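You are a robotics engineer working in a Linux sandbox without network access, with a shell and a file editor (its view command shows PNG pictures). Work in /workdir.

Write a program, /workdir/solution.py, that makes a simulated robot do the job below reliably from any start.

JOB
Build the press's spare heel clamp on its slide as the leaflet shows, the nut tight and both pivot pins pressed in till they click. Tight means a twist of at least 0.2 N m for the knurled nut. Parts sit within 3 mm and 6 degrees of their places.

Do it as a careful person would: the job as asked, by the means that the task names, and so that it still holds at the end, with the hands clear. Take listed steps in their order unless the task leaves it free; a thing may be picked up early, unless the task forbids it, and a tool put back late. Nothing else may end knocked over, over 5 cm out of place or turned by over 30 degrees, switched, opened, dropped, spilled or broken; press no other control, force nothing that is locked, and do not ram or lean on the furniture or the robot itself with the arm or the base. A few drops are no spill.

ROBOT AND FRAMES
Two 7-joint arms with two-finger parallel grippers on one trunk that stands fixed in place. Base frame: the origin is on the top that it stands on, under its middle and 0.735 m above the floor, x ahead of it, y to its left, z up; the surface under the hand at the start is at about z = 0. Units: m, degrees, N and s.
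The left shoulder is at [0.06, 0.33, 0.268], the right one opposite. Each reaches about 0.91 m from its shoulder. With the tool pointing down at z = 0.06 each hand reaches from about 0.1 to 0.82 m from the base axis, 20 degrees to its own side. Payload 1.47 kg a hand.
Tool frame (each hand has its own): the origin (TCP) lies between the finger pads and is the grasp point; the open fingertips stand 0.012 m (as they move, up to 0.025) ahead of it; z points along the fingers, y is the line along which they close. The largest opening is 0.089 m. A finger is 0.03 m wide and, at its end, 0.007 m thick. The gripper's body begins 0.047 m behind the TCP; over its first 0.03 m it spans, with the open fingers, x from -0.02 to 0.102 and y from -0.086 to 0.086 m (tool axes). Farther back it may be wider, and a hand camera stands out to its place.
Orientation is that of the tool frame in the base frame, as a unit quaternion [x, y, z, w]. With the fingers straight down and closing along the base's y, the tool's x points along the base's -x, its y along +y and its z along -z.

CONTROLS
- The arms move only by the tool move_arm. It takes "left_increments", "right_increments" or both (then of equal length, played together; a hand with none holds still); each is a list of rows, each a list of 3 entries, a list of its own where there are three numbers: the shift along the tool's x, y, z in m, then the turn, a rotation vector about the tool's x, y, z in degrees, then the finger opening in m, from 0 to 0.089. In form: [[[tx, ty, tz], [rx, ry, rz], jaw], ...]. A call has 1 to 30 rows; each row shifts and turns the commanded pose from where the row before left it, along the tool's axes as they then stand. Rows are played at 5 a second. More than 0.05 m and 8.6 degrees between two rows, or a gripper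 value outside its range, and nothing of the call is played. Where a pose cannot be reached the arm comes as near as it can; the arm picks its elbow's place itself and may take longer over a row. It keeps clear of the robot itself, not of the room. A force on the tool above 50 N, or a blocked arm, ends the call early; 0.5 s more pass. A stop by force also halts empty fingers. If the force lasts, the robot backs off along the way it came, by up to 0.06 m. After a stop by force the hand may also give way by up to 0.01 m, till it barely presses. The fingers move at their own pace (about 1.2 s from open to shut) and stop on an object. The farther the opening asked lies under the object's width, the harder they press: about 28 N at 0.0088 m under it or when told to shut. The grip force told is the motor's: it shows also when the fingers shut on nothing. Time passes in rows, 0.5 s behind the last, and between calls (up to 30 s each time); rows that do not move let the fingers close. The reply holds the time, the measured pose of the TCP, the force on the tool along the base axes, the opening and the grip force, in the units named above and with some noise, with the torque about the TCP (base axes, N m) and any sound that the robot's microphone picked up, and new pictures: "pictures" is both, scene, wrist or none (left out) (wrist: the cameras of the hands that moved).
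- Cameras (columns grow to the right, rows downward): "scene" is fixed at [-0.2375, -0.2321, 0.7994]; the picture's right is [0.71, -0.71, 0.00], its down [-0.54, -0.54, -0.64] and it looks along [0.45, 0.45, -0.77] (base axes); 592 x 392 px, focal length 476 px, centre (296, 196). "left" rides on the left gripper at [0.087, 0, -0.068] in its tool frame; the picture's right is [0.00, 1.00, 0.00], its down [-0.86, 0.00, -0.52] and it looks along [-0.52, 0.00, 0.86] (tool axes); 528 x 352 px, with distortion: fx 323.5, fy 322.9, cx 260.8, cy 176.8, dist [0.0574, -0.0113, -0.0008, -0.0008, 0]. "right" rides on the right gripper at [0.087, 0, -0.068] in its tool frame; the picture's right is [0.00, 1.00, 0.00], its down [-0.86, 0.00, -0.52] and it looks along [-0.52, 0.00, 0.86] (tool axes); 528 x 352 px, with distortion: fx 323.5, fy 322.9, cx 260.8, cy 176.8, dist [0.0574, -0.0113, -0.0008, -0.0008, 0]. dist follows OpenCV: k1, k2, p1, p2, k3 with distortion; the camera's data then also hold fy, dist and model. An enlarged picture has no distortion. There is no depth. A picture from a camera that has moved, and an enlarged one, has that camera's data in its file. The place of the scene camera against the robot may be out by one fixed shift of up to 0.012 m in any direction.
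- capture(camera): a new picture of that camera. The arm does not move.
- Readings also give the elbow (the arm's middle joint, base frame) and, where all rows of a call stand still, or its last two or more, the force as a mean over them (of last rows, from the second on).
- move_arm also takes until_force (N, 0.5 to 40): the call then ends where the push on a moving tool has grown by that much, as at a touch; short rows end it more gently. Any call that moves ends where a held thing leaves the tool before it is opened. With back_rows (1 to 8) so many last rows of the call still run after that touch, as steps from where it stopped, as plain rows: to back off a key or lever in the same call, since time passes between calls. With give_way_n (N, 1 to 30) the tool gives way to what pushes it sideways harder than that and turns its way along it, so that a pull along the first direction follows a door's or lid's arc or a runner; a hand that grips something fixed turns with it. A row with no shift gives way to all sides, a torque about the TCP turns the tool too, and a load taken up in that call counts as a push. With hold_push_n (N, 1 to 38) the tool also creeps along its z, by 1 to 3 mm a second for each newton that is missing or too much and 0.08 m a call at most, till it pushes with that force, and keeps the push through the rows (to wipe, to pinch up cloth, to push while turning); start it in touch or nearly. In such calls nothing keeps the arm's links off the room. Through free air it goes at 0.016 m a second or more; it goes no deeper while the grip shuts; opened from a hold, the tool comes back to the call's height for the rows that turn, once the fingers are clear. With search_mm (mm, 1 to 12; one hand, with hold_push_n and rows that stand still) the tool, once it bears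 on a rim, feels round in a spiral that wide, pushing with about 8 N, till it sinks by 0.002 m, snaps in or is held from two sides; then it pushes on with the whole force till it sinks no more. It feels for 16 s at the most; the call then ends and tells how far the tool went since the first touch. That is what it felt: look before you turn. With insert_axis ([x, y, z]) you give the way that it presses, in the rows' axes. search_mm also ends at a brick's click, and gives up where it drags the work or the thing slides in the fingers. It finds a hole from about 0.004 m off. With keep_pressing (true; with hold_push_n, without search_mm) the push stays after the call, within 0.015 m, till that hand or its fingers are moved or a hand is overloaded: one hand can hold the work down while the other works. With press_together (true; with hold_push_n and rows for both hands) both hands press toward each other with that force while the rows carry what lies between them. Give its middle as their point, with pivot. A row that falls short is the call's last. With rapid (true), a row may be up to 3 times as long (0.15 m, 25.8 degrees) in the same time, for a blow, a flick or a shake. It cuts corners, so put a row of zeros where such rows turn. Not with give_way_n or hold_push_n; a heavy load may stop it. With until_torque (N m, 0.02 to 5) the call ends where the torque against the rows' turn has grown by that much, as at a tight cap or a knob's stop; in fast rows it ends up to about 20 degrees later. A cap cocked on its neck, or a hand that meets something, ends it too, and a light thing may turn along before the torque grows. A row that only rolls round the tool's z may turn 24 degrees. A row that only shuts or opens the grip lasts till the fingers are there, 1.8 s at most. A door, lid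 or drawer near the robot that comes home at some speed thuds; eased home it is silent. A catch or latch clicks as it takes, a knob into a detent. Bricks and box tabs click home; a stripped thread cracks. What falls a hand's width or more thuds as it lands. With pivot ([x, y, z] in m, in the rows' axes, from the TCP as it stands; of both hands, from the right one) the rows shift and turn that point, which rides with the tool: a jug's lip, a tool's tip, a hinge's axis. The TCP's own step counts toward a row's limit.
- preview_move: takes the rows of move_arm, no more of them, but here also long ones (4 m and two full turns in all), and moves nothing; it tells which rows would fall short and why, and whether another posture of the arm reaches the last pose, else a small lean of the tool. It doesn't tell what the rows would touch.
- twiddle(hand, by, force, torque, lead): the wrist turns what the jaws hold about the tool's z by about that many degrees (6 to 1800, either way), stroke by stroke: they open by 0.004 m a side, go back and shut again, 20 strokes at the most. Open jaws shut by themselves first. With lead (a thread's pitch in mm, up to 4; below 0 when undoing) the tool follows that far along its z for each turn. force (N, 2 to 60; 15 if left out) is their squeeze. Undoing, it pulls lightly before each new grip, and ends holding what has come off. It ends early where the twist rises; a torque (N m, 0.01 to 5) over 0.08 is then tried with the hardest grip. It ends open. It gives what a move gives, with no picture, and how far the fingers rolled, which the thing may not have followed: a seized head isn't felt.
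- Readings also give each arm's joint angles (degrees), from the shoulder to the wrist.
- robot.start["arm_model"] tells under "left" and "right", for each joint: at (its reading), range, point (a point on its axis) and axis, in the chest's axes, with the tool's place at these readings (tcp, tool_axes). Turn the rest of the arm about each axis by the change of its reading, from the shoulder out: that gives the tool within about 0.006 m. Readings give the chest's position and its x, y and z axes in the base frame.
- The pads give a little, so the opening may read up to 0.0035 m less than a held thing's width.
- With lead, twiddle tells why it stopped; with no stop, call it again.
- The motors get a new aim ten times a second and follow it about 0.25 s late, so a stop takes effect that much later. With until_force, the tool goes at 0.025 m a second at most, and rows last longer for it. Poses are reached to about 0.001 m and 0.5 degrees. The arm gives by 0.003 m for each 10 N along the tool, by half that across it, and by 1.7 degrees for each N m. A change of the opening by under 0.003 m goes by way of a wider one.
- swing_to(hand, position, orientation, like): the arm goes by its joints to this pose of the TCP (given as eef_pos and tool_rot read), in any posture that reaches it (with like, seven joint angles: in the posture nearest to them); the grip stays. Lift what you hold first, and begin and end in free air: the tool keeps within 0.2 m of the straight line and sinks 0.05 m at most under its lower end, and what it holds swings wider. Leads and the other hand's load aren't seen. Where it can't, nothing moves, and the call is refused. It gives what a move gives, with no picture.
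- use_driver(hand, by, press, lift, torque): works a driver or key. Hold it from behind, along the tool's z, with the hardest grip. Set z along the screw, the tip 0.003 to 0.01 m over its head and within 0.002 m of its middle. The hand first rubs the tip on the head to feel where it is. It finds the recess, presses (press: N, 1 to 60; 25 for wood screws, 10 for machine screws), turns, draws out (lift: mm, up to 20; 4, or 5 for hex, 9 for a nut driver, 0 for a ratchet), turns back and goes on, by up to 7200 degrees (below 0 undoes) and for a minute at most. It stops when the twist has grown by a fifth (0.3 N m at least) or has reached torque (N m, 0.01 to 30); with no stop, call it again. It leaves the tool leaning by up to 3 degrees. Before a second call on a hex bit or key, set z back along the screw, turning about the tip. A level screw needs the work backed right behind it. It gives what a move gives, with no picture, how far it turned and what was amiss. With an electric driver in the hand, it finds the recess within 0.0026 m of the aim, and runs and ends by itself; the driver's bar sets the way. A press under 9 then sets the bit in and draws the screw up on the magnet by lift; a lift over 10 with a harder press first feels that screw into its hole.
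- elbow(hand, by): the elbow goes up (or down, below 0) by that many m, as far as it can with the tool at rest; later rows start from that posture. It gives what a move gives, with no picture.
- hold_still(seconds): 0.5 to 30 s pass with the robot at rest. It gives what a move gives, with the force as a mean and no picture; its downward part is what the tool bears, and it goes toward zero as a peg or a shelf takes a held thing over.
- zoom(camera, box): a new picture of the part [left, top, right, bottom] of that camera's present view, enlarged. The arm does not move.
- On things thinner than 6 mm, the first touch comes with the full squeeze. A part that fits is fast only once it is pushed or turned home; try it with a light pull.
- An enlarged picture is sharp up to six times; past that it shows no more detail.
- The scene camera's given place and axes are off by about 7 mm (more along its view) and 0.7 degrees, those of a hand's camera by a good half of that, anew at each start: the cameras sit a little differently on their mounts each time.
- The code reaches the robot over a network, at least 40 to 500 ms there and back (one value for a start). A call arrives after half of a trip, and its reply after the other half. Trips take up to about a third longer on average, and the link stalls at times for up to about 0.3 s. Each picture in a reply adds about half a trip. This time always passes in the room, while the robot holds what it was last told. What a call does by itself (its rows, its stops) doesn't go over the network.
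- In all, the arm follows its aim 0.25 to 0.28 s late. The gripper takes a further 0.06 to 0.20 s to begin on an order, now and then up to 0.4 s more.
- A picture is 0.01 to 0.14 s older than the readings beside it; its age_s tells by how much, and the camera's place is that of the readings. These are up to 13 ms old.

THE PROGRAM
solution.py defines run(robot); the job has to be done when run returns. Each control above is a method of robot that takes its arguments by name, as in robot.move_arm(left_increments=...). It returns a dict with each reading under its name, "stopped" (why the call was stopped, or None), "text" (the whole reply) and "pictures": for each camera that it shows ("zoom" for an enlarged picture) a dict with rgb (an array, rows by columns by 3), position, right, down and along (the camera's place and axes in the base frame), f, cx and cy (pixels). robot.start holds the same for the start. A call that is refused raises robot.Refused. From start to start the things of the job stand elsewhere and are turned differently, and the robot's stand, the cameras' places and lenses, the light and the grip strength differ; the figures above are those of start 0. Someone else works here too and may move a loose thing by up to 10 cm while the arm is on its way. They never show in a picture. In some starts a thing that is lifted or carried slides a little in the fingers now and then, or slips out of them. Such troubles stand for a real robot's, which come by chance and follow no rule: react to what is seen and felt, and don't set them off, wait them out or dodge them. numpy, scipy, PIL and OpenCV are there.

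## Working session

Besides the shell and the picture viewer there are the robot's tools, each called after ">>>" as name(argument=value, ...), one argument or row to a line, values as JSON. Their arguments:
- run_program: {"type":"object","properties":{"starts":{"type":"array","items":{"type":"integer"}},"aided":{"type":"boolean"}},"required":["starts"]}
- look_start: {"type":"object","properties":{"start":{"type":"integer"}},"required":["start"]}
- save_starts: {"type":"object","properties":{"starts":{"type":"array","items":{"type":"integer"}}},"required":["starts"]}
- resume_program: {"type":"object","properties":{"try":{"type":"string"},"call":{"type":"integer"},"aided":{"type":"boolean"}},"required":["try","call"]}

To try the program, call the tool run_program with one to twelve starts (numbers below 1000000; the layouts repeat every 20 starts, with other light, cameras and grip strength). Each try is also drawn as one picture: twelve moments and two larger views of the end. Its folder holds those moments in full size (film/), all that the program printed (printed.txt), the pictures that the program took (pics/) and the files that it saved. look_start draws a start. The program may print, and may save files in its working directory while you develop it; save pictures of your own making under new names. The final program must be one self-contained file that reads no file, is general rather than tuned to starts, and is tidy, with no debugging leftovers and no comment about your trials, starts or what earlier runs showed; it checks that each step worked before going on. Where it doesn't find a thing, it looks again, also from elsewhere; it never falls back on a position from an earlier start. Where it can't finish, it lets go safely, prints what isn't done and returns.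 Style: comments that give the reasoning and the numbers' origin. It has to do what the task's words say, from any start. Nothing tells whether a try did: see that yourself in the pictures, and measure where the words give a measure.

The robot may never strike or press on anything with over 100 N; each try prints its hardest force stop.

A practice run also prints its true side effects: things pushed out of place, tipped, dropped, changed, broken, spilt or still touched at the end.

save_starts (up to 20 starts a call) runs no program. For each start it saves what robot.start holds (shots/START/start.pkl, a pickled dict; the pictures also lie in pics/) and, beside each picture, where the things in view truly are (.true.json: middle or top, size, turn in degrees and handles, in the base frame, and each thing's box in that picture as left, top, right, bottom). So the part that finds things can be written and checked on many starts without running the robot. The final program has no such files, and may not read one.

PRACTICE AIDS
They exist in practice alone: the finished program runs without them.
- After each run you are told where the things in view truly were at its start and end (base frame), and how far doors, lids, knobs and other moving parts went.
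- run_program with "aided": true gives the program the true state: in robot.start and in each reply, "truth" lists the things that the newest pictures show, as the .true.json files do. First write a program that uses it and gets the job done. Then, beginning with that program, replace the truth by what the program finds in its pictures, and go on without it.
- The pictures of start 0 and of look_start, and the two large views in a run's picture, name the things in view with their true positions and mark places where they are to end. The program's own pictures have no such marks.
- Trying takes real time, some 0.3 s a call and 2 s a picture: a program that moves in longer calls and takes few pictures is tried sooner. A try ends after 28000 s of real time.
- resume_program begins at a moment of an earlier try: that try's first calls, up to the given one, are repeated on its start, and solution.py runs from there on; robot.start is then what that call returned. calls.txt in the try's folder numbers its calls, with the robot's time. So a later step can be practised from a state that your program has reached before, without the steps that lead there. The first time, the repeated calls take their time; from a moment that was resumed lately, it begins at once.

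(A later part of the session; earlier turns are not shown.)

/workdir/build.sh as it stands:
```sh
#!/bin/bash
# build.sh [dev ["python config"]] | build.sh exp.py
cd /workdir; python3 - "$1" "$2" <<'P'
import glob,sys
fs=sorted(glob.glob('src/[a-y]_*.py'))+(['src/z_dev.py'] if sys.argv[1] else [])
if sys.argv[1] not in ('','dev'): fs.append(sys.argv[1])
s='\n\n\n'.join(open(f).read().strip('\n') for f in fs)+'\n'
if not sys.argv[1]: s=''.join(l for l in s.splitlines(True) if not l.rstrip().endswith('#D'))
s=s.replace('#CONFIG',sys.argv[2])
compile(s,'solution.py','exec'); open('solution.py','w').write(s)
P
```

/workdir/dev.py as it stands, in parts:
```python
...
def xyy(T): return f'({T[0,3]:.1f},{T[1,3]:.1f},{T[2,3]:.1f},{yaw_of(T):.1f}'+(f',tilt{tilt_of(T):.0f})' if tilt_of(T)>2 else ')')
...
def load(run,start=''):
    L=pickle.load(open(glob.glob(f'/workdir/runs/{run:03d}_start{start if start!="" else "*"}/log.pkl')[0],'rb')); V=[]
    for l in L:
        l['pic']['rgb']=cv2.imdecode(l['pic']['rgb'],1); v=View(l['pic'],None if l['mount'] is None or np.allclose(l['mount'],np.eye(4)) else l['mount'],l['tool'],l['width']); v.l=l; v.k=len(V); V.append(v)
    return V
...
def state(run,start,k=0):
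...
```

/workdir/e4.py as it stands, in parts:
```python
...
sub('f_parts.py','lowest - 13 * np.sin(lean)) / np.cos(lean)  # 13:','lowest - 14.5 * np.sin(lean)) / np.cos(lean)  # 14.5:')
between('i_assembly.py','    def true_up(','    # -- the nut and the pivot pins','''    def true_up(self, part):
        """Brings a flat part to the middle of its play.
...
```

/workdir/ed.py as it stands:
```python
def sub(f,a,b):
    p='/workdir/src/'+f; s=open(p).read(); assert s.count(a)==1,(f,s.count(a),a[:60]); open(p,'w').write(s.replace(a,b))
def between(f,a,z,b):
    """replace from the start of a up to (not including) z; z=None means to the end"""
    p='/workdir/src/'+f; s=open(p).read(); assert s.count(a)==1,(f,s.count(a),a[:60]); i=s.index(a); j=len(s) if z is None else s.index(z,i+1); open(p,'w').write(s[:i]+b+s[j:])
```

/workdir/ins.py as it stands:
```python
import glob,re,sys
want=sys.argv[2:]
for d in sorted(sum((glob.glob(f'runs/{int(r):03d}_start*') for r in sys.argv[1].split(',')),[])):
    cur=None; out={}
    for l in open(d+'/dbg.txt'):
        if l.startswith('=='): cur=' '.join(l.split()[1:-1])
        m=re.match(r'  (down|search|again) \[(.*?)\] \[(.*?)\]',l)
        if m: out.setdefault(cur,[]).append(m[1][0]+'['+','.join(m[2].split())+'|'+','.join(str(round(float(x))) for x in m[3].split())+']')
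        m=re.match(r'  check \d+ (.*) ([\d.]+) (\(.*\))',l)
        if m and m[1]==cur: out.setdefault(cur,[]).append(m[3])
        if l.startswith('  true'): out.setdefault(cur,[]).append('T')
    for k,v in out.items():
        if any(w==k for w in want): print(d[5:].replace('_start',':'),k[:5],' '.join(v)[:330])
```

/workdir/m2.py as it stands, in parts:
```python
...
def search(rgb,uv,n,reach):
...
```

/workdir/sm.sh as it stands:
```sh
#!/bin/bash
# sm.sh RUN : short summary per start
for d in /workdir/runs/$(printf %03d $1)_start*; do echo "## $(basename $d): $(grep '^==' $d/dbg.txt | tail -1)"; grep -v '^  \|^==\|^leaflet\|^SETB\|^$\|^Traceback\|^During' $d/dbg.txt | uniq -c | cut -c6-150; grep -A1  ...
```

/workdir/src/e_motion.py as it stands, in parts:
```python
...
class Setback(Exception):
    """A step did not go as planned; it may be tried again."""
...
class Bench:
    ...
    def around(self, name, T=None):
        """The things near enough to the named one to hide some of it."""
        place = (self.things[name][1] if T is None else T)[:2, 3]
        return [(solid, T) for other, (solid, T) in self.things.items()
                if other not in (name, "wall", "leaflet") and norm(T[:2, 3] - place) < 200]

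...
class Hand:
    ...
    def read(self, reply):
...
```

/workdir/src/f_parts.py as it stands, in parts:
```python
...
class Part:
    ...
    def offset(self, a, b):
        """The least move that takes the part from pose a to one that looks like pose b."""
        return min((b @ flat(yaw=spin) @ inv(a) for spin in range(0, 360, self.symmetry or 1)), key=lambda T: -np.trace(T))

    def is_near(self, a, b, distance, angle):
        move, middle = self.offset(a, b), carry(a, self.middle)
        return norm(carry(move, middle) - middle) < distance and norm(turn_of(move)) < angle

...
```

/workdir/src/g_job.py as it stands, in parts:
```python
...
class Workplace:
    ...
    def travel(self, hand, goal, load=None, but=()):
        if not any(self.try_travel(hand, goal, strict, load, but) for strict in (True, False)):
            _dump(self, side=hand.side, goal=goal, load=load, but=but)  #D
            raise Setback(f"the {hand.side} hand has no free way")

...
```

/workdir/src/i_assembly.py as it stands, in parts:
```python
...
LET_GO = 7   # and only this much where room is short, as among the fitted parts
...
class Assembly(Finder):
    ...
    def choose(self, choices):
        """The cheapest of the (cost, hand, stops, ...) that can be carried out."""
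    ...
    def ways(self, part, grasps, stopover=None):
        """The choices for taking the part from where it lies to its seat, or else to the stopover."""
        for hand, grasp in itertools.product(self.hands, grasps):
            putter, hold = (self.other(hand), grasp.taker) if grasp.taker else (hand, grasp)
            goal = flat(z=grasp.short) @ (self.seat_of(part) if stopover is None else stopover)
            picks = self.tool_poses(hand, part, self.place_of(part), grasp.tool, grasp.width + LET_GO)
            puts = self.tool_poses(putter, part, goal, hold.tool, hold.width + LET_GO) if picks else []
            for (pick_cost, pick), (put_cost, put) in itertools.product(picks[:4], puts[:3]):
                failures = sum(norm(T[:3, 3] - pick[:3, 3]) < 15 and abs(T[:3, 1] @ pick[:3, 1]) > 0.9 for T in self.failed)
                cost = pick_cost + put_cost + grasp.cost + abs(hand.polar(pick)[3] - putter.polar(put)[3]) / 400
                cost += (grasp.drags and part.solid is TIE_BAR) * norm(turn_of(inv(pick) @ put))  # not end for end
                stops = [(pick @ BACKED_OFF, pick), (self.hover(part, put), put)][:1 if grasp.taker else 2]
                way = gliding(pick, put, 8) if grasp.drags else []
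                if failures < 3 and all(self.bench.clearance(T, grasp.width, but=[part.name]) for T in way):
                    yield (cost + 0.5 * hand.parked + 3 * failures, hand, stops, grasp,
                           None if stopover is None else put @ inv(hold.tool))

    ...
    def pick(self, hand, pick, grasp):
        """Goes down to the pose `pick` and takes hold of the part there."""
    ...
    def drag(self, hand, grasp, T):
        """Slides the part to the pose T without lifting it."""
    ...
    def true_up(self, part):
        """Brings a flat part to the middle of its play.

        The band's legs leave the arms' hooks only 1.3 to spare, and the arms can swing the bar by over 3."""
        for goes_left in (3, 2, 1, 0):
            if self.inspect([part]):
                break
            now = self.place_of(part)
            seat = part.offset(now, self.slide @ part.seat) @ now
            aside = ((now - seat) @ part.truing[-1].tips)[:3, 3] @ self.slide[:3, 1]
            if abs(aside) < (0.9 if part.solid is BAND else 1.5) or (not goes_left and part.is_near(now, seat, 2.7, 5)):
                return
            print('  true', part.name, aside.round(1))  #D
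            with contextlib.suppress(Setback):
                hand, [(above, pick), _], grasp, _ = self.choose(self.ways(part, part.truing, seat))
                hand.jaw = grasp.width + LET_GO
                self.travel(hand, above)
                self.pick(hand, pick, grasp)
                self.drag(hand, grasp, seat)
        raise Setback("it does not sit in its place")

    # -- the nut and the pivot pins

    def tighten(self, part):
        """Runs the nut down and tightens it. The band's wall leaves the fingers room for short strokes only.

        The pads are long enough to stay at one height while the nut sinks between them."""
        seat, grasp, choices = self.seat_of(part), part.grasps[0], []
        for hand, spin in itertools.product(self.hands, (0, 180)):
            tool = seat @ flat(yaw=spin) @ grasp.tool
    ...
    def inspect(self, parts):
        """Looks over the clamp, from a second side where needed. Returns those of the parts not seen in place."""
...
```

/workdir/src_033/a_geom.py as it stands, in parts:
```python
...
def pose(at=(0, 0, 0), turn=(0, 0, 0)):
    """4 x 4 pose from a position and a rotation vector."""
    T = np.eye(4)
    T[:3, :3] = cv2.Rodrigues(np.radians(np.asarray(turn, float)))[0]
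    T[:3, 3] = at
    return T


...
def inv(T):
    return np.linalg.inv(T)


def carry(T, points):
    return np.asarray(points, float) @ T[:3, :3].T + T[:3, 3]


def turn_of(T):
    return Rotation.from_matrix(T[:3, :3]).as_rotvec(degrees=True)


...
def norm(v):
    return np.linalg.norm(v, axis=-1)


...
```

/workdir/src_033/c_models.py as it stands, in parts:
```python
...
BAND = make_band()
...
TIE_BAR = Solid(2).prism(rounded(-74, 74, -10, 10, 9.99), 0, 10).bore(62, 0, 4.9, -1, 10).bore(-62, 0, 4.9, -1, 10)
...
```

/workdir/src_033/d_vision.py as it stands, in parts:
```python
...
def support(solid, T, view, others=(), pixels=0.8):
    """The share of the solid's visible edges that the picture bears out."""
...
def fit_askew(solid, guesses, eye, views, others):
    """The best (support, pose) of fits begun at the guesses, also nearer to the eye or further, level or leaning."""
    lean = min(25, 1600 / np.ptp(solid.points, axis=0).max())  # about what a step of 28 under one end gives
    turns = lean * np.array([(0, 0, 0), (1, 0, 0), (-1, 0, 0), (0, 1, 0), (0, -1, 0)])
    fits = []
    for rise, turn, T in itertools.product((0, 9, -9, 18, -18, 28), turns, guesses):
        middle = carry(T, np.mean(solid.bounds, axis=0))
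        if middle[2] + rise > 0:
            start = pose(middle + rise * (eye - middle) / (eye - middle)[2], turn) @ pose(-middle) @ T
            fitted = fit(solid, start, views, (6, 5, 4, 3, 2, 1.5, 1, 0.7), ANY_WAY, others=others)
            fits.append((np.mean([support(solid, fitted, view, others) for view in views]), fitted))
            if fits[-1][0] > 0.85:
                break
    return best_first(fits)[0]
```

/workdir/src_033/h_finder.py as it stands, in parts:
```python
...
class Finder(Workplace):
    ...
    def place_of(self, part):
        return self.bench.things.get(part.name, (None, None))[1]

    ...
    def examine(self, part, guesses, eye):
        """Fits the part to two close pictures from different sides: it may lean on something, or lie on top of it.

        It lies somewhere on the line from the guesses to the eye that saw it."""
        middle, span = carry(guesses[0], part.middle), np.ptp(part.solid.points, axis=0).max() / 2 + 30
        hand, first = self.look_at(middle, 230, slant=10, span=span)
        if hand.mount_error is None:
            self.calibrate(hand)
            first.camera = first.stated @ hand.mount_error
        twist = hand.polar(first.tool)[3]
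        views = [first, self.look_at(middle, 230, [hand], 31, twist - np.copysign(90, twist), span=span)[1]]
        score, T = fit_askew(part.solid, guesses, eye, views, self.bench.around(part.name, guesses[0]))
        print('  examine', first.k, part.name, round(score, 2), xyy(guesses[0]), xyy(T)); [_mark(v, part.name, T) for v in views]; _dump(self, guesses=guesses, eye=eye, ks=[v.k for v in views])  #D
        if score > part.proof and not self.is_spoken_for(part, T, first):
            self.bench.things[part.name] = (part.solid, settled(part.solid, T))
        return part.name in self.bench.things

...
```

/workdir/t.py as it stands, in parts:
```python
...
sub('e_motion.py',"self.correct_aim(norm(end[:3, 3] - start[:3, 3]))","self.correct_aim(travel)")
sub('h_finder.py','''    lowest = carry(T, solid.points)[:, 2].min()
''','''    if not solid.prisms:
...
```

View /workdir/pics/a.png

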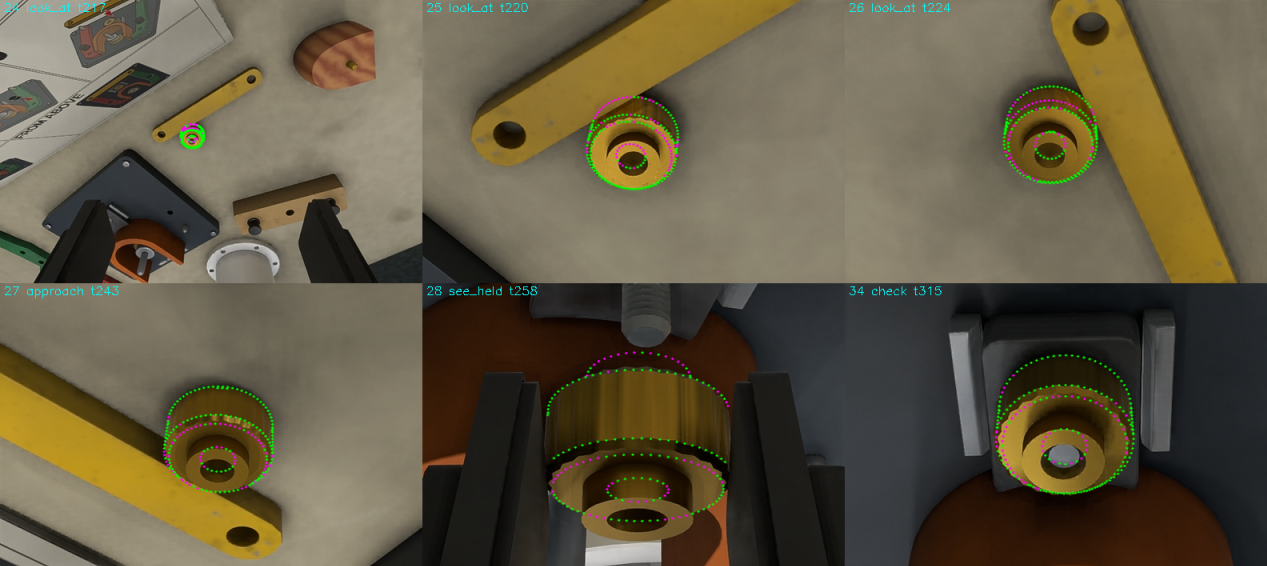

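```bash
cd /workdir && cat > e5.py <<'E'
from ed import *
sub('d_vision.py','''            fits.append((np.mean([support(solid, fitted, view, others) for view in views]), fitted))
''','''            sunk = max(0, -2 - carry(fitted, solid.points)[:, 2].min())  # into the bench
            fits.append((np.mean([support(solid, fitted, view, others) for view in views]) - sunk / 15, fitted))
''')
sub('h_finder.py','''        score, T = fit_askew(part.solid, guesses, eye,''','''        if not part.symmetry:  # a turned part looks much the same end for end
            guesses = guesses + [T @ pose(2 * part.middle, (180, 0, 0)) for T in guesses[:2]]
        score, T = fit_askew(part.solid, guesses, eye,''')
between('i_assembly.py','''        for goes_left in (3, 2, 1, 0):''','''    # -- the nut and the pivot pins''','''        bias = 0  # of the hand against the camera, learnt from what a move has left over
        for go in range(5):
            if self.inspect([part]):
                break
            now = self.place_of(part)
            seat = part.offset(now, self.slide @ part.seat) @ now
            aside = ((now - seat) @ part.truing[-1].tips)[:3, 3] @ self.slide[:3, 1]
            if abs(aside) < (0.9 if part.solid is BAND else 1.5) or (go >= 3 and part.is_near(now, seat, 2.5, 5)):
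                return
            bias += 0.6 * aside * (go > 0)
            print('  true', part.name, aside.round(1))  #D
            with contextlib.suppress(Setback):
                goal = pose(-bias * self.slide[:3, 1]) @ seat
                hand, [(above, pick), _], grasp, goal = self.choose(self.ways(part, part.truing, goal))
                hand.jaw = grasp.width + LET_GO
                self.travel(hand, above)
                self.pick(hand, pick, grasp)
                self.drag(hand, grasp, goal)
        raise Setback("it does not sit in its place")

''')
sub('i_assembly.py','''                cost += (grasp.drags and part.solid is TIE_BAR) * norm(turn_of(inv(pick) @ put))  # not end for end
''','''                if grasp.drags and norm(turn_of(inv(pick) @ put)) > part.symmetry / 2:
                    continue  # the bar is not swung end for end
''')
E
python3 e5.py; cat > rex.py <<'E'
from dev import *
from multiprocessing import Pool
import re,io,contextlib
def one(d):
    run,s=int(d[5:8]),int(d.split('start')[1]); out=[]
    S=pickle.load(open(d+'/states.pkl','rb')); V=None
    txt=open(d+'/dbg.txt').read()
    for k,x in enumerate(S):
        if 'guesses' not in x: continue
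        m=re.search(r'  examine %d (.*?) (-?[\d.]+) (\(.*?\)) (\(.*\))'%x['ks'][0],txt)
        w,_=state(run,s,k); part=next(p for p in w.parts if p.name==m[1])
        if part.symmetry or float(m[2])<0.5 or float(m[2])>0.9 or len(out)>3: continue
        V=V or load(run,s); g=x['guesses']; g=g+[T@pose(2*part.middle,(180,0,0)) for T in g[:2]]
        views=[V[i] for i in x['ks']]; views[0].camera=views[0].stated@views[1].l['mount']
        t0=time.time(); sc,T=fit_askew(part.solid,g,x['eye'],views,w.bench.around(part.name,g[0]))
        out.append(f"{run}:{s} v{x['ks'][0]} {m[1][-9:]} {m[2]} {m[4]} -> {sc:.2f} {xyy(T)} {time.time()-t0:.0f}s")
    return out
if __name__=='__main__':
    with Pool(4) as p:
        for o in p.map(one,sorted(glob.glob('runs/03[0-5]_start*'))):
            for l in o: print(l)
E
nproc; OMP_NUM_THREADS=1 timeout 550 python3 rex.py
```

```text
2
30:20 v18 last pin 0.62 (208.1,-64.0,13.5,-148.2,tilt95) -> 0.63 (208.1,-64.0,13.5,-148.0,tilt95) 28s
30:20 v22 last pin 0.74 (191.5,-59.3,14.2,129.2,tilt95) -> 0.74 (191.5,-59.3,14.2,129.1,tilt95) 19s
30:20 v26 last pin 0.7 (309.6,407.1,13.9,-100.6,tilt95) -> 0.70 (309.6,407.1,13.9,-100.6,tilt95) 14s
30:20 v52 pivot pin 0.81 (132.5,-70.4,15.5,16.9,tilt180) -> 0.81 (132.5,-70.4,15.5,16.9,tilt180) 24s
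30:23 v13 last pin 0.8 (163.3,53.4,41.6,3.3) -> 0.80 (163.3,53.4,41.6,3.3) 19s
30:24 v14 last pin 0.65 (304.3,-293.6,13.6,134.6,tilt95) -> 0.67 (304.3,-293.6,13.7,132.8,tilt95) 18s
30:24 v18 last pin 0.66 (499.4,-244.9,14.0,61.4,tilt95) -> 0.66 (499.4,-244.9,14.0,61.4,tilt95) 14s
30:24 v41 pivot pin 0.57 (316.3,-394.5,43.1,82.1,tilt178) -> 0.83 (316.4,-394.7,27.9,-6.7) 10s
30:28 v14 last pin 0.61 (170.4,-481.6,22.5,-3.1) -> 0.61 (170.4,-481.6,22.5,-3.1) 48s
30:28 v36 pivot pin 0.82 (116.9,-464.9,8.5,6.2,tilt90) -> 0.82 (116.9,-464.9,8.5,6.2,tilt90) 30s
30:28 v42 pivot pin 0.81 (318.5,-38.5,9.2,68.1,tilt89) -> 0.81 (318.5,-38.5,9.2,68.1,tilt89) 13s
30:28 v48 pivot pin 0.84 (258.3,-97.1,8.8,29.7,tilt90) -> 0.84 (258.3,-97.1,8.8,29.7,tilt90) 11s
31:27 v26 urled nut 0.87 (372.2,366.3,17.4,3.3) -> 0.87 (372.2,366.3,17.4,3.3) 0s
31:31 v10 ight ring 0.87 (217.1,-482.0,-0.7,-0.9) -> 0.87 (217.1,-482.0,-0.7,-0.9) 0s
31:31 v30 urled nut 0.86 (284.7,-492.0,14.4,-131.1,tilt91) -> 0.86 (284.7,-492.0,14.4,-131.1,tilt91) 3s
31:31 v34 urled nut 0.86 (262.5,-26.2,13.0,98.6,tilt90) -> 0.86 (262.5,-26.2,13.0,98.6,tilt90) 0s
34:59 v11 ight ring 0.8 (469.6,-287.5,0.4,-12.1) -> 0.80 (469.6,-287.5,0.4,-12.1) 4s
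35:54 v25 urled nut 0.74 (307.3,-437.6,-4.6,2.8,tilt5) -> 0.85 (307.6,-436.8,17.4,-25.2,tilt180) 1s
35:54 v29 urled nut 0.75 (290.8,-264.3,23.4,2.3) -> 0.91 (290.9,-264.5,45.6,-162.2,tilt179) 0s
35:67 v13 ight ring 0.89 (492.8,428.7,-0.5,16.8) -> 0.89 (492.8,428.7,-0.5,16.8) 0s
```

```bash
cd /workdir && ./build.sh dev && cp -r src src_035
```

```text
(no output)
```

>>> run_program(
  starts=[60,61,62,63,64,65,66,68,69,70,71,74],
)

```text
start 60: the program ran to its end; ended at 708 s after 356 calls; force stops 0; side effects: none; picture: runs/036_start60/film.png
truly, at the start (base frame, m): height ring middle [0.233, -0.069, 0.006], turned 167.0 degrees; last pin middle [0.102, -0.1, 0.038], turned -165.0 degrees; heel band middle [0.219, 0.454, 0.018], turned -105.0 degrees; clamp arm middle [0.28, 0.231, 0.014], turned -98.0 degrees; clamp arm middle [0.273, 0.337, 0.014], turned -88.0 degrees; tie bar middle [0.315, -0.106, 0.005], turned -86.0 degrees; knurled nut middle [0.265, -0.142, 0.009], turned -143.0 degrees; pivot pin middle [0.089, -0.049, 0.024], turned -165.0 degrees; pivot pin middle [0.116, -0.15, 0.024], turned -165.0 degrees; heel clamp leaflet middle [0.537, 0.016, 0.133], turned -105.0 degrees; cedar heel block middle [0.292, -0.256, 0.025], turned 4.0 degrees; pin block middle [0.102, -0.1, 0.014], turned -75.0 degrees
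truly, at the end (base frame, m): height ring middle [0.219, 0.085, 0.024], turned 173.0 degrees; last pin middle [0.22, 0.085, 0.04], turned -173.0 degrees; heel band middle [0.244, 0.085, 0.036], turned -90.0 degrees; clamp arm middle [0.259, 0.147, 0.032], turned -90.0 degrees; clamp arm middle [0.258, 0.022, 0.032], turned -90.0 degrees; tie bar middle [0.328, 0.085, 0.035], turned -90.0 degrees; knurled nut middle [0.291, 0.085, 0.037], turned 155.0 degrees; pivot pin middle [0.24, 0.017, 0.026], turned -40.0 degrees; pivot pin middle [0.24, 0.153, 0.026], turned -39.0 degrees; shoe tree leaflet middle [0.519, -0.47, 0.133], turned -90.0 degrees; cedar toe block middle [0.298, -0.549, 0.026], turned -168.0 degrees; cedar side wing middle [0.194, -0.572, 0.024], turned -43.0 degrees; brass tube middle [0.214, -0.39, 0.018], turned 180.0 degrees; tube rest middle [0.195, -0.39, 0.009], turned -90.0 degrees; brass tube middle [0.174, -0.39, 0.018], turned 180.0 degrees; cedar heel block middle [0.292, -0.256, 0.025], turned 4.0 degrees

start 61: the program ran to its end; ended at 660 s after 323 calls; force stops 0; side effects: none; picture: runs/036_start61/film.png
truly, at the start (base frame, m): height ring middle [0.227, -0.015, 0.006], turned 175.0 degrees; last pin middle [0.118, -0.077, 0.038], turned -150.0 degrees; heel band middle [0.196, 0.477, 0.018], turned -88.0 degrees; clamp arm middle [0.229, 0.302, 0.014], turned -95.0 degrees; clamp arm middle [0.31, 0.382, 0.014], turned -93.0 degrees; tie bar middle [0.32, -0.075, 0.005], turned -74.0 degrees; knurled nut middle [0.214, -0.078, 0.009], turned 157.0 degrees; pivot pin middle [0.092, -0.032, 0.024], turned -150.0 degrees; pivot pin middle [0.144, -0.123, 0.024], turned -150.0 degrees; heel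 clamp leaflet middle [0.502, 0.032, 0.133], turned -91.0 degrees; cedar heel block middle [0.292, -0.206, 0.025], turned 4.0 degrees
truly, at the end (base frame, m): height ring middle [0.221, 0.136, 0.024], turned 168.0 degrees; last pin middle [0.22, 0.135, 0.04], turned -150.0 degrees; heel band middle [0.242, 0.135, 0.036], turned -89.0 degrees; clamp arm middle [0.259, 0.197, 0.032], turned -90.0 degrees; clamp arm middle [0.259, 0.072, 0.032], turned -90.0 degrees; tie bar middle [0.329, 0.134, 0.035], turned -90.0 degrees; knurled nut middle [0.291, 0.135, 0.037], turned -157.0 degrees; pivot pin middle [0.24, 0.203, 0.026], turned 175.0 degrees; pivot pin middle [0.24, 0.067, 0.026], turned -127.0 degrees; shoe tree leaflet middle [0.519, -0.42, 0.133], turned -90.0 degrees; heel clamp leaflet middle [0.502, 0.032, 0.133], turned -91.0 degrees; cedar toe block middle [0.298, -0.499, 0.026], turned -168.0 degrees; cedar side wing middle [0.194, -0.522, 0.024], turned -43.0 degrees; brass tube middle [0.214, -0.34, 0.018], turned 180.0 degrees; tube rest middle [0.195, -0.34, 0.009], turned -90.0 degrees; brass tube middle [0.174, -0.34, 0.018], turned 180.0 degrees

start 62: the program ran to its end; ended at 707 s after 332 calls; force stops 0; side effects: none; picture: runs/036_start62/film.png
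truly, at the start (base frame, m): height ring middle [0.234, -0.01, 0.006], turned -161.0 degrees; last pin middle [0.138, -0.091, 0.038], turned 161.0 degrees; heel band middle [0.215, 0.52, 0.018], turned -102.0 degrees; clamp arm middle [0.261, 0.326, 0.014], turned -91.0 degrees; clamp arm middle [0.314, 0.397, 0.014], turned -85.0 degrees; tie bar middle [0.385, -0.007, 0.005], turned -93.0 degrees; knurled nut middle [0.325, -0.041, 0.009], turned 144.0 degrees; pivot pin middle [0.155, -0.042, 0.024], turned 161.0 degrees; pivot pin middle [0.12, -0.14, 0.024], turned 161.0 degrees; heel clamp leaflet middle [0.545, 0.192, 0.133], turned -88.0 degrees; cedar heel block middle [0.292, -0.206, 0.025], turned 4.0 degrees; pin block middle [0.138, -0.091, 0.014], turned -109.0 degrees
truly, at the end (base frame, m): height ring middle [0.22, 0.134, 0.024], turned -164.0 degrees; last pin middle [0.22, 0.135, 0.04], turned 152.0 degrees; heel band middle [0.244, 0.135, 0.036], turned -90.0 degrees; clamp arm middle [0.258, 0.197, 0.032], turned -90.0 degrees; clamp arm middle [0.258, 0.072, 0.032], turned -90.0 degrees; tie bar middle [0.328, 0.135, 0.035], turned -90.0 degrees; knurled nut middle [0.291, 0.135, 0.037], turned 148.0 degrees; pivot pin middle [0.24, 0.203, 0.026], turned 176.0 degrees; pivot pin middle [0.24, 0.067, 0.026], turned 168.0 degrees; heel clamp leaflet middle [0.545, 0.192, 0.133], turned -88.0 degrees; shoe tree leaflet middle [0.519, -0.42, 0.133], turned -90.0 degrees; cedar toe block middle [0.298, -0.499, 0.026], turned -168.0 degrees; cedar side wing middle [0.194, -0.522, 0.024], turned -43.0 degrees; brass tube middle [0.214, -0.34, 0.018], turned 180.0 degrees; tube rest middle [0.195, -0.34, 0.009], turned -90.0 degrees; brass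 tube middle [0.174, -0.34, 0.018], turned 180.0 degrees

start 63: the program ran to its end; ended at 650 s after 315 calls; force stops 0; side effects: none; picture: runs/036_start63/film.png
truly, at the start (base frame, m): height ring middle [0.23, -0.014, 0.006], turned -144.0 degrees; last pin middle [0.128, 0.004, 0.038], turned -155.0 degrees; heel band middle [0.321, 0.497, 0.018], turned -71.0 degrees; clamp arm middle [0.244, 0.323, 0.014], turned -92.0 degrees; clamp arm middle [0.272, 0.392, 0.014], turned -92.0 degrees; tie bar middle [0.356, -0.074, 0.005], turned -94.0 degrees; knurled nut middle [0.285, -0.112, 0.009], turned 166.0 degrees; pivot pin middle [0.106, 0.051, 0.024], turned -155.0 degrees; pivot pin middle [0.15, -0.043, 0.024], turned -155.0 degrees; heel clamp leaflet middle [0.514, 0.16, 0.133], turned -89.0 degrees; cedar heel block middle [0.292, -0.206, 0.025], turned 4.0 degrees; pin block middle [0.128, 0.004, 0.014], turned -65.0 degrees
truly, at the end (base frame, m): height ring middle [0.221, 0.134, 0.024], turned -133.0 degrees; last pin middle [0.22, 0.135, 0.04], turned -162.0 degrees; heel band middle [0.243, 0.134, 0.036], turned -90.0 degrees; clamp arm middle [0.259, 0.197, 0.032], turned -90.0 degrees; clamp arm middle [0.259, 0.072, 0.032], turned -91.0 degrees; tie bar middle [0.328, 0.134, 0.035], turned -90.0 degrees; knurled nut middle [0.291, 0.135, 0.037], turned -154.0 degrees; pivot pin middle [0.24, 0.203, 0.026], turned -124.0 degrees; pivot pin middle [0.24, 0.067, 0.026], turned -145.0 degrees; heel clamp leaflet middle [0.514, 0.16, 0.133], turned -89.0 degrees; shoe tree leaflet middle [0.519, -0.42, 0.133], turned -90.0 degrees; cedar toe block middle [0.298, -0.499, 0.026], turned -168.0 degrees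; cedar side wing middle [0.194, -0.522, 0.024], turned -43.0 degrees; brass tube middle [0.214, -0.34, 0.018], turned 180.0 degrees; tube rest middle [0.195, -0.34, 0.009], turned -90.0 degrees; brass tube middle [0.174, -0.34, 0.018], turned 180.0 degrees

start 64: the program ran to its end; ended at 818 s after 348 calls; force stops 0; side effects: none; picture: runs/036_start64/film.png
truly, at the start (base frame, m): height ring middle [0.374, -0.276, 0.006], turned -153.0 degrees; heel band middle [0.157, 0.157, 0.018], turned -21.0 degrees; clamp arm middle [0.242, 0.018, 0.014], turned -53.0 degrees; clamp arm middle [0.104, -0.104, 0.014], turned -42.0 degrees; tie bar middle [0.501, -0.137, 0.005], turned -22.0 degrees; knurled nut middle [0.456, -0.343, 0.009], turned -121.0 degrees; pivot pin middle [0.317, -0.393, 0.024], turned -135.0 degrees; heel clamp leaflet middle [0.582, 0.012, 0.133], turned -49.0 degrees; pin block middle [0.28, -0.356, 0.014], turned -45.0 degrees; cedar heel block middle [0.564, -0.363, 0.025], turned 49.0 degrees; brass tube middle [0.576, -0.541, 0.018], turned -135.0 degrees; brass tube middle [0.604, -0.513, 0.018], turned -135.0 degrees; tube rest middle [0.591, -0.527, 0.009], turned -45.0 degrees
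truly, at the end (base frame, m): height ring middle [0.272, -0.174, 0.024], turned -152.0 degrees; last pin middle [0.272, -0.173, 0.04], turned -122.0 degrees; heel band middle [0.289, -0.157, 0.036], turned -45.0 degrees; clamp arm middle [0.255, -0.102, 0.032], turned -46.0 degrees; clamp arm middle [0.344, -0.191, 0.032], turned -45.0 degrees; tie bar middle [0.35, -0.098, 0.035], turned -45.0 degrees; knurled nut middle [0.322, -0.123, 0.037], turned -92.0 degrees; pivot pin middle [0.238, -0.111, 0.026], turned -74.0 degrees; pivot pin middle [0.335, -0.207, 0.026], turned -146.0 degrees; heel clamp leaflet middle [0.582, 0.012, 0.133], turned -49.0 degrees

start 65: the program ran to its end; ended at 901 s after 395 calls; force stops 0; side effects: none; picture: runs/036_start65/film.png
truly, at the start (base frame, m): height ring middle [0.242, -0.045, 0.006], turned -159.0 degrees; last pin middle [0.122, -0.061, 0.038], turned 175.0 degrees; heel band middle [0.268, 0.478, 0.018], turned -100.0 degrees; clamp arm middle [0.324, 0.311, 0.014], turned -92.0 degrees; clamp arm middle [0.223, 0.382, 0.014], turned -85.0 degrees; tie bar middle [0.392, 0.039, 0.005], turned -89.0 degrees; knurled nut middle [0.305, -0.118, 0.009], turned 147.0 degrees; pivot pin middle [0.127, -0.009, 0.024], turned 175.0 degrees; pivot pin middle [0.117, -0.113, 0.024], turned 175.0 degrees; heel clamp leaflet middle [0.559, 0.065, 0.133], turned -98.0 degrees; cedar heel block middle [0.292, -0.206, 0.025], turned 4.0 degrees; pin block middle [0.122, -0.061, 0.014], turned -95.0 degrees
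truly, at the end (base frame, m): height ring middle [0.221, 0.136, 0.024], turned -163.0 degrees; last pin middle [0.22, 0.135, 0.04], turned -178.0 degrees; heel band middle [0.242, 0.135, 0.036], turned -89.0 degrees; clamp arm middle [0.259, 0.197, 0.032], turned -90.0 degrees; clamp arm middle [0.259, 0.072, 0.032], turned -90.0 degrees; tie bar middle [0.329, 0.136, 0.035], turned -89.0 degrees; knurled nut middle [0.291, 0.135, 0.037], turned 180.0 degrees; pivot pin middle [0.24, 0.203, 0.026], turned 121.0 degrees; pivot pin middle [0.24, 0.067, 0.026], turned 176.0 degrees; shoe tree leaflet middle [0.519, -0.42, 0.133], turned -90.0 degrees; heel clamp leaflet middle [0.559, 0.065, 0.133], turned -98.0 degrees; cedar toe block middle [0.299, -0.499, 0.026], turned -168.0 degrees; cedar side wing middle [0.194, -0.521, 0.024], turned -43.0 degrees; brass tube middle [0.214, -0.34, 0.018], turned 180.0 degrees; tube rest middle [0.195, -0.34, 0.009], turned -90.0 degrees; brass tube middle [0.174, -0.34, 0.018], turned 180.0 degrees

start 66: the program ran to its end; ended at 648 s after 319 calls; force stops 0; side effects: none; picture: runs/036_start66/film.png
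truly, at the start (base frame, m): height ring middle [0.243, -0.513, 0.006], turned 176.0 degrees; last pin middle [0.09, -0.537, 0.038], turned 161.0 degrees; heel band middle [0.159, 0.009, 0.018], turned -114.0 degrees; clamp arm middle [0.152, -0.194, 0.014], turned -85.0 degrees; clamp arm middle [0.177, -0.1, 0.014], turned -89.0 degrees; tie bar middle [0.344, -0.572, 0.005], turned -73.0 degrees; knurled nut middle [0.186, -0.555, 0.009], turned -170.0 degrees; pivot pin middle [0.107, -0.488, 0.024], turned 161.0 degrees; pivot pin middle [0.073, -0.586, 0.024], turned 161.0 degrees; brass tube middle [0.174, -0.84, 0.018], turned 180.0 degrees; brass tube middle [0.214, -0.84, 0.018], turned 180.0 degrees; tube rest middle [0.195, -0.84, 0.009], turned -90.0 degrees; pin block middle [0.09, -0.537, 0.014], turned -109.0 degrees; cedar heel block middle [0.292, -0.706, 0.025], turned 4.0 degrees; heel clamp leaflet middle [0.539, -0.356, 0.133], turned -98.0 degrees; cedar side wing middle [0.194, -1.021, 0.024], turned -43.0 degrees
truly, at the end (base frame, m): height ring middle [0.22, -0.364, 0.024], turned -165.0 degrees; last pin middle [0.22, -0.365, 0.04], turned -134.0 degrees; heel band middle [0.243, -0.364, 0.036], turned -90.0 degrees; clamp arm middle [0.259, -0.302, 0.032], turned -90.0 degrees; clamp arm middle [0.259, -0.428, 0.032], turned -90.0 degrees; tie bar middle [0.329, -0.365, 0.035], turned -90.0 degrees; knurled nut middle [0.291, -0.365, 0.037], turned -138.0 degrees; pivot pin middle [0.24, -0.297, 0.026], turned -71.0 degrees; pivot pin middle [0.24, -0.433, 0.026], turned -44.0 degrees; brass tube middle [0.174, -0.84, 0.018], turned 180.0 degrees; pin block middle [0.089, -0.538, 0.014], turned -109.0 degrees; tube rest middle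 [0.195, -0.84, 0.009], turned -90.0 degrees; brass tube middle [0.214, -0.84, 0.018], turned 180.0 degrees; cedar heel block middle [0.292, -0.706, 0.025], turned 4.0 degrees

start 68: the program ran to its end; ended at 601 s after 300 calls; force stops 0; side effects: none; picture: runs/036_start68/film.png
truly, at the start (base frame, m): height ring middle [0.279, -0.502, 0.006], turned 178.0 degrees; last pin middle [0.134, -0.566, 0.038], turned -160.0 degrees; heel band middle [0.17, -0.015, 0.018], turned -97.0 degrees; clamp arm middle [0.291, -0.218, 0.014], turned -104.0 degrees; clamp arm middle [0.173, -0.112, 0.014], turned -81.0 degrees; tie bar middle [0.368, -0.537, 0.005], turned -105.0 degrees; knurled nut middle [0.294, -0.603, 0.009], turned -159.0 degrees; pivot pin middle [0.117, -0.517, 0.024], turned -160.0 degrees; pivot pin middle [0.151, -0.615, 0.024], turned -160.0 degrees; heel clamp leaflet middle [0.529, -0.313, 0.133], turned -87.0 degrees; brass tube middle [0.174, -0.84, 0.018], turned 180.0 degrees; brass tube middle [0.214, -0.84, 0.018], turned 180.0 degrees; pin block middle [0.134, -0.566, 0.014], turned -70.0 degrees; tube rest middle [0.195, -0.84, 0.009], turned -90.0 degrees; cedar heel block middle [0.292, -0.706, 0.025], turned 4.0 degrees
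truly, at the end (base frame, m): height ring middle [0.219, -0.365, 0.024], turned -135.0 degrees; last pin middle [0.22, -0.365, 0.04], turned -95.0 degrees; heel band middle [0.242, -0.365, 0.036], turned -89.0 degrees; clamp arm middle [0.259, -0.303, 0.032], turned -90.0 degrees; clamp arm middle [0.259, -0.428, 0.032], turned -90.0 degrees; tie bar middle [0.328, -0.366, 0.035], turned -90.0 degrees; knurled nut middle [0.291, -0.365, 0.037], turned -121.0 degrees; pivot pin middle [0.24, -0.297, 0.027], turned -37.0 degrees; pivot pin middle [0.24, -0.433, 0.026], turned -152.0 degrees; brass tube middle [0.174, -0.84, 0.018], turned 180.0 degrees; pin block middle [0.135, -0.565, 0.014], turned -70.0 degrees; tube rest middle [0.195, -0.84, 0.009], turned -90.0 degrees; brass tube middle [0.214, -0.84, 0.018], turned 180.0 degrees; cedar heel block middle [0.292, -0.706, 0.025], turned 4.0 degrees

start 69: the program ran to its end; ended at 726 s after 359 calls; force stops 0; side effects: none; picture: runs/036_start69/film.png
truly, at the start (base frame, m): height ring middle [0.275, -0.062, 0.006], turned 180.0 degrees; last pin middle [0.108, -0.104, 0.038], turned -156.0 degrees; heel band middle [0.297, 0.437, 0.018], turned -96.0 degrees; clamp arm middle [0.124, 0.223, 0.014], turned -75.0 degrees; clamp arm middle [0.315, 0.331, 0.014], turned -77.0 degrees; tie bar middle [0.38, -0.065, 0.005], turned -99.0 degrees; knurled nut middle [0.277, -0.125, 0.009], turned 162.0 degrees; pivot pin middle [0.087, -0.057, 0.024], turned -156.0 degrees; pivot pin middle [0.129, -0.152, 0.024], turned -156.0 degrees; heel clamp leaflet middle [0.56, -0.006, 0.133], turned -79.0 degrees; cedar heel block middle [0.292, -0.256, 0.025], turned 4.0 degrees
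truly, at the end (base frame, m): height ring middle [0.219, 0.085, 0.024], turned -170.0 degrees; last pin middle [0.22, 0.084, 0.04], turned -161.0 degrees; heel band middle [0.243, 0.086, 0.036], turned -90.0 degrees; clamp arm middle [0.259, 0.148, 0.032], turned -90.0 degrees; clamp arm middle [0.259, 0.022, 0.032], turned -90.0 degrees; tie bar middle [0.328, 0.085, 0.035], turned -90.0 degrees; knurled nut middle [0.291, 0.085, 0.037], turned 127.0 degrees; pivot pin middle [0.24, 0.017, 0.026], turned -170.0 degrees; pivot pin middle [0.24, 0.153, 0.026], turned 104.0 degrees; shoe tree leaflet middle [0.519, -0.47, 0.133], turned -90.0 degrees; cedar toe block middle [0.298, -0.549, 0.026], turned -168.0 degrees; cedar side wing middle [0.194, -0.572, 0.024], turned -43.0 degrees; brass tube middle [0.214, -0.39, 0.018], turned 180.0 degrees; tube rest middle [0.195, -0.39, 0.009], turned -90.0 degrees; brass tube middle [0.174, -0.39, 0.018], turned 180.0 degrees; cedar heel block middle [0.292, -0.256, 0.025], turned 4.0 degrees

start 70: the program ran to its end; ended at 827 s after 355 calls; force stops 0; side effects: none; picture: runs/036_start70/film.png
truly, at the start (base frame, m): height ring middle [0.247, -0.011, 0.006], turned 161.0 degrees; last pin middle [0.128, -0.008, 0.038], turned -157.0 degrees; heel band middle [0.337, 0.518, 0.018], turned -80.0 degrees; clamp arm middle [0.281, 0.309, 0.014], turned -103.0 degrees; clamp arm middle [0.302, 0.398, 0.014], turned -85.0 degrees; tie bar middle [0.319, -0.069, 0.005], turned -85.0 degrees; knurled nut middle [0.268, -0.074, 0.009], turned -163.0 degrees; pivot pin middle [0.107, 0.04, 0.024], turned -157.0 degrees; pivot pin middle [0.148, -0.056, 0.024], turned -157.0 degrees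; heel clamp leaflet middle [0.563, 0.094, 0.133], turned -72.0 degrees; cedar heel block middle [0.292, -0.206, 0.025], turned 4.0 degrees; pin block middle [0.128, -0.008, 0.014], turned -67.0 degrees
truly, at the end (base frame, m): height ring middle [0.219, 0.136, 0.024], turned 164.0 degrees; last pin middle [0.22, 0.135, 0.04], turned -164.0 degrees; heel band middle [0.243, 0.135, 0.036], turned -90.0 degrees; clamp arm middle [0.258, 0.198, 0.032], turned -89.0 degrees; clamp arm middle [0.259, 0.073, 0.032], turned -89.0 degrees; tie bar middle [0.328, 0.136, 0.035], turned -90.0 degrees; knurled nut middle [0.291, 0.135, 0.037], turned -158.0 degrees; pivot pin middle [0.24, 0.067, 0.026], turned 114.0 degrees; pivot pin middle [0.24, 0.203, 0.026], turned -166.0 degrees; shoe tree leaflet middle [0.519, -0.42, 0.133], turned -90.0 degrees; heel clamp leaflet middle [0.563, 0.094, 0.133], turned -72.0 degrees; cedar toe block middle [0.298, -0.499, 0.026], turned -168.0 degrees; cedar side wing middle [0.194, -0.522, 0.024], turned -43.0 degrees; brass tube middle [0.214, -0.34, 0.018], turned 180.0 degrees; tube rest middle [0.195, -0.34, 0.009], turned -90.0 degrees; brass tube middle [0.174, -0.34, 0.018], turned 180.0 degrees

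start 71: the program ran to its end; ended at 717 s after 339 calls; force stops 0; side effects: none; picture: runs/036_start71/film.png
truly, at the start (base frame, m): height ring middle [0.212, -0.537, 0.006], turned 163.0 degrees; last pin middle [0.126, -0.495, 0.038], turned -158.0 degrees; clamp arm middle [0.155, -0.218, 0.014], turned -79.0 degrees; clamp arm middle [0.308, -0.144, 0.014], turned -88.0 degrees; tie bar middle [0.361, -0.574, 0.005], turned -114.0 degrees; knurled nut middle [0.268, -0.572, 0.009], turned 162.0 degrees; pivot pin middle [0.106, -0.447, 0.024], turned -158.0 degrees; pivot pin middle [0.145, -0.543, 0.024], turned -158.0 degrees; brass tube middle [0.174, -0.84, 0.018], turned 180.0 degrees; brass tube middle [0.214, -0.84, 0.018], turned 180.0 degrees; tube rest middle [0.195, -0.84, 0.009], turned -90.0 degrees; cedar heel block middle [0.292, -0.706, 0.025], turned 4.0 degrees; pin block middle [0.126, -0.495, 0.014], turned -68.0 degrees; heel clamp leaflet middle [0.552, -0.257, 0.133], turned -76.0 degrees; cedar side wing middle [0.194, -1.021, 0.024], turned -43.0 degrees; cedar toe block middle [0.299, -0.999, 0.026], turned -168.0 degrees
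truly, at the end (base frame, m): height ring middle [0.219, -0.365, 0.024], turned 159.0 degrees; last pin middle [0.22, -0.365, 0.04], turned -118.0 degrees; heel band middle [0.243, -0.365, 0.036], turned -90.0 degrees; clamp arm middle [0.259, -0.303, 0.032], turned -90.0 degrees; clamp arm middle [0.258, -0.428, 0.032], turned -90.0 degrees; tie bar middle [0.328, -0.366, 0.035], turned -90.0 degrees; knurled nut middle [0.291, -0.365, 0.037], turned -169.0 degrees; pivot pin middle [0.24, -0.297, 0.026], turned -30.0 degrees; pivot pin middle [0.24, -0.433, 0.026], turned -158.0 degrees; pin block middle [0.126, -0.495, 0.014], turned -68.0 degrees; cedar heel block middle [0.292, -0.706, 0.025], turned 4.0 degrees

start 74: the program ran to its end; ended at 706 s after 367 calls; force stops 0; side effects: none; picture: runs/036_start74/film.png
truly, at the start (base frame, m): height ring middle [0.221, -0.422, 0.006], turned -178.0 degrees; last pin middle [0.14, -0.467, 0.038], turned 160.0 degrees; heel band middle [0.235, 0.078, 0.018], turned -85.0 degrees; clamp arm middle [0.158, -0.111, 0.014], turned -87.0 degrees; clamp arm middle [0.346, -0.072, 0.014], turned -87.0 degrees; tie bar middle [0.328, -0.473, 0.005], turned -97.0 degrees; knurled nut middle [0.247, -0.501, 0.009], turned 162.0 degrees; pivot pin middle [0.157, -0.418, 0.024], turned 160.0 degrees; pivot pin middle [0.122, -0.516, 0.024], turned 160.0 degrees; brass tube middle [0.174, -0.74, 0.018], turned 180.0 degrees; brass tube middle [0.214, -0.74, 0.018], turned 180.0 degrees; tube rest middle [0.195, -0.74, 0.009], turned -90.0 degrees; cedar side wing middle [0.194, -0.921, 0.024], turned -43.0 degrees; heel clamp leaflet middle [0.491, -0.353, 0.133], turned -99.0 degrees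; cedar heel block middle [0.292, -0.606, 0.025], turned 4.0 degrees; cedar toe block middle [0.299, -0.899, 0.026], turned -168.0 degrees
truly, at the end (base frame, m): height ring middle [0.219, -0.265, 0.024], turned -133.0 degrees; last pin middle [0.22, -0.265, 0.04], turned -153.0 degrees; heel band middle [0.243, -0.265, 0.036], turned -89.0 degrees; clamp arm middle [0.259, -0.202, 0.032], turned -90.0 degrees; clamp arm middle [0.259, -0.328, 0.032], turned -90.0 degrees; tie bar middle [0.329, -0.264, 0.035], turned -90.0 degrees; knurled nut middle [0.291, -0.265, 0.037], turned -168.0 degrees; pivot pin middle [0.24, -0.197, 0.026], turned -94.0 degrees; pivot pin middle [0.24, -0.333, 0.026], turned -136.0 degrees; brass tube middle [0.174, -0.74, 0.018], turned 180.0 degrees; tube rest middle [0.195, -0.74, 0.009], turned -90.0 degrees; brass tube middle [0.214, -0.74, 0.018], turned 180.0 degrees
```

```bash
cd /workdir; ./sm.sh 36; python3 ins.py 36 "heel band" "red arm" "green arm" "tie bar" | grep " T " | sed 's/[dsa]\[[^]]*\] //g'; ls runs/036_start60
```

```text
## 036_start60: == end 695.0
 1 The heel clamp is built.
## 036_start61: == end 649.4
 1 The heel clamp is built.
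## 036_start62: == end 696.4
 1 The heel clamp is built.
## 036_start63: == end 637.0
 1 height ring: it slipped out of the fingers
 1 The heel clamp is built.
## 036_start64: == end 796.2
 1 red arm: the fingers did not get down to it
 1 The heel clamp is built.
## 036_start65: == end 885.2
 1 The heel clamp is built.
## 036_start66: == end 635.7
 1 The heel clamp is built.
## 036_start68: == end 589.2
 1 The heel clamp is built.
## 036_start69: == end 712.1
 1 height ring: the fingers did not shut on it
 1 red arm: it lay awkwardly and had to be moved first
 1 The heel clamp is built.
## 036_start70: == end 812.8
 1 red arm: the fingers did not get down to it
 1 The heel clamp is built.
## 036_start71: == end 701.2
 1 tie bar: it slipped out of the fingers
 1 The heel clamp is built.
## 036_start74: == end 693.3
 1 heel band: the fingers did not get down to it
 1 tie bar: it lay awkwardly and had to be moved first
 1 The heel clamp is built.
036:60 heel  (0.4,0.6,-0.0,1.1) (-0.0,0.3,-0.1,1.2) T (0.3,-0.3,-0.1,0.9) T (0.5,0.5,-0.1,0.3)
036:62 green (0.3,-0.5,-0.1,-0.5) (-0.0,-0.8,-0.1,-0.5) T (-0.7,0.2,-0.1,-0.5)
036:65 heel  (-0.6,-0.0,0.1,0.9) (-0.8,0.2,0.1,1.0) T (0.8,-0.6,0.0,0.5) T (-0.6,0.3,0.0,0.8)
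036:65 tie b (4.4,-0.6,0.0,-0.3) (2.3,-1.2,-0.0,-0.1) T (2.5,-0.2,0.0,-0.0) T (-2.1,-0.9,0.0,0.2) T (0.6,-0.7,0.0,0.5)
036:66 heel  (-0.6,0.1,0.0,0.6) (-0.9,-0.5,0.0,0.4) T (-0.3,0.5,0.0,-0.0)
036:70 tie b (2.4,0.4,0.0,0.6) (3.7,0.3,0.1,0.5) T (1.2,-0.0,0.0,-0.3)
036:74 heel  (-0.8,-0.1,-0.0,-0.8) (-0.9,-0.3,-0.1,-0.9) T (0.0,0.3,-0.1,0.5)
calls.txt
dbg.txt
film
film.png
log.pkl
pics
printed.txt
solution.py
states.pkl
trace.txt
```

```bash
cd /workdir && for d in 035_start46 036_start64 036_start70 036_start74; do grep -B1 -A4 "did not get down" runs/$d/dbg.txt | grep "sight\|examine" | cut -c1-120; done; ls *.py exp* 2>/dev/null | tr '\n' ' '; ls runs | grep "start13$\|start33$\|start53$" | tr '\n' ' '
```

```text
  sight 14 heel band 0.9 (202.1,-9.3,0.0,-23.5)
  examine 16 heel band 0.96 (236.6,-45.2,-0.0,-16.6) (236.7,-45.2,0.1,-16.6)
  sight 31 red arm 0.87 (223.1,10.7,0.0,37.3)
  examine 33 red arm 0.86 (277.6,40.0,-0.0,36.9) (277.9,40.1,-0.1,36.9)
  sight 24 red arm 0.9 (265.0,317.4,0.0,-12.9)
  examine 26 red arm 0.91 (181.5,312.1,-0.0,-13.4) (182.0,312.6,0.9,-13.3)
  sight 14 heel band 0.95 (282.7,82.4,0.0,5.2)
  examine 16 heel band 0.94 (358.7,139.6,0.0,2.7) (358.5,140.1,-0.6,2.9)
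dev.py e1.py e2.py e3.py e4.py e5.py ed.py exp.py exp.py ins.py lint.py m1.py m2.py m3.py m4.py m5.py rex.py sheet.py solution.py t.py t1.py t2.py t_tumble.py why.py why2.py why3.py xlib.py 009_start13 016_start13 017_start13 018_start13 022_start13 023_start13 024_start13 025_start13 033_start53 
```

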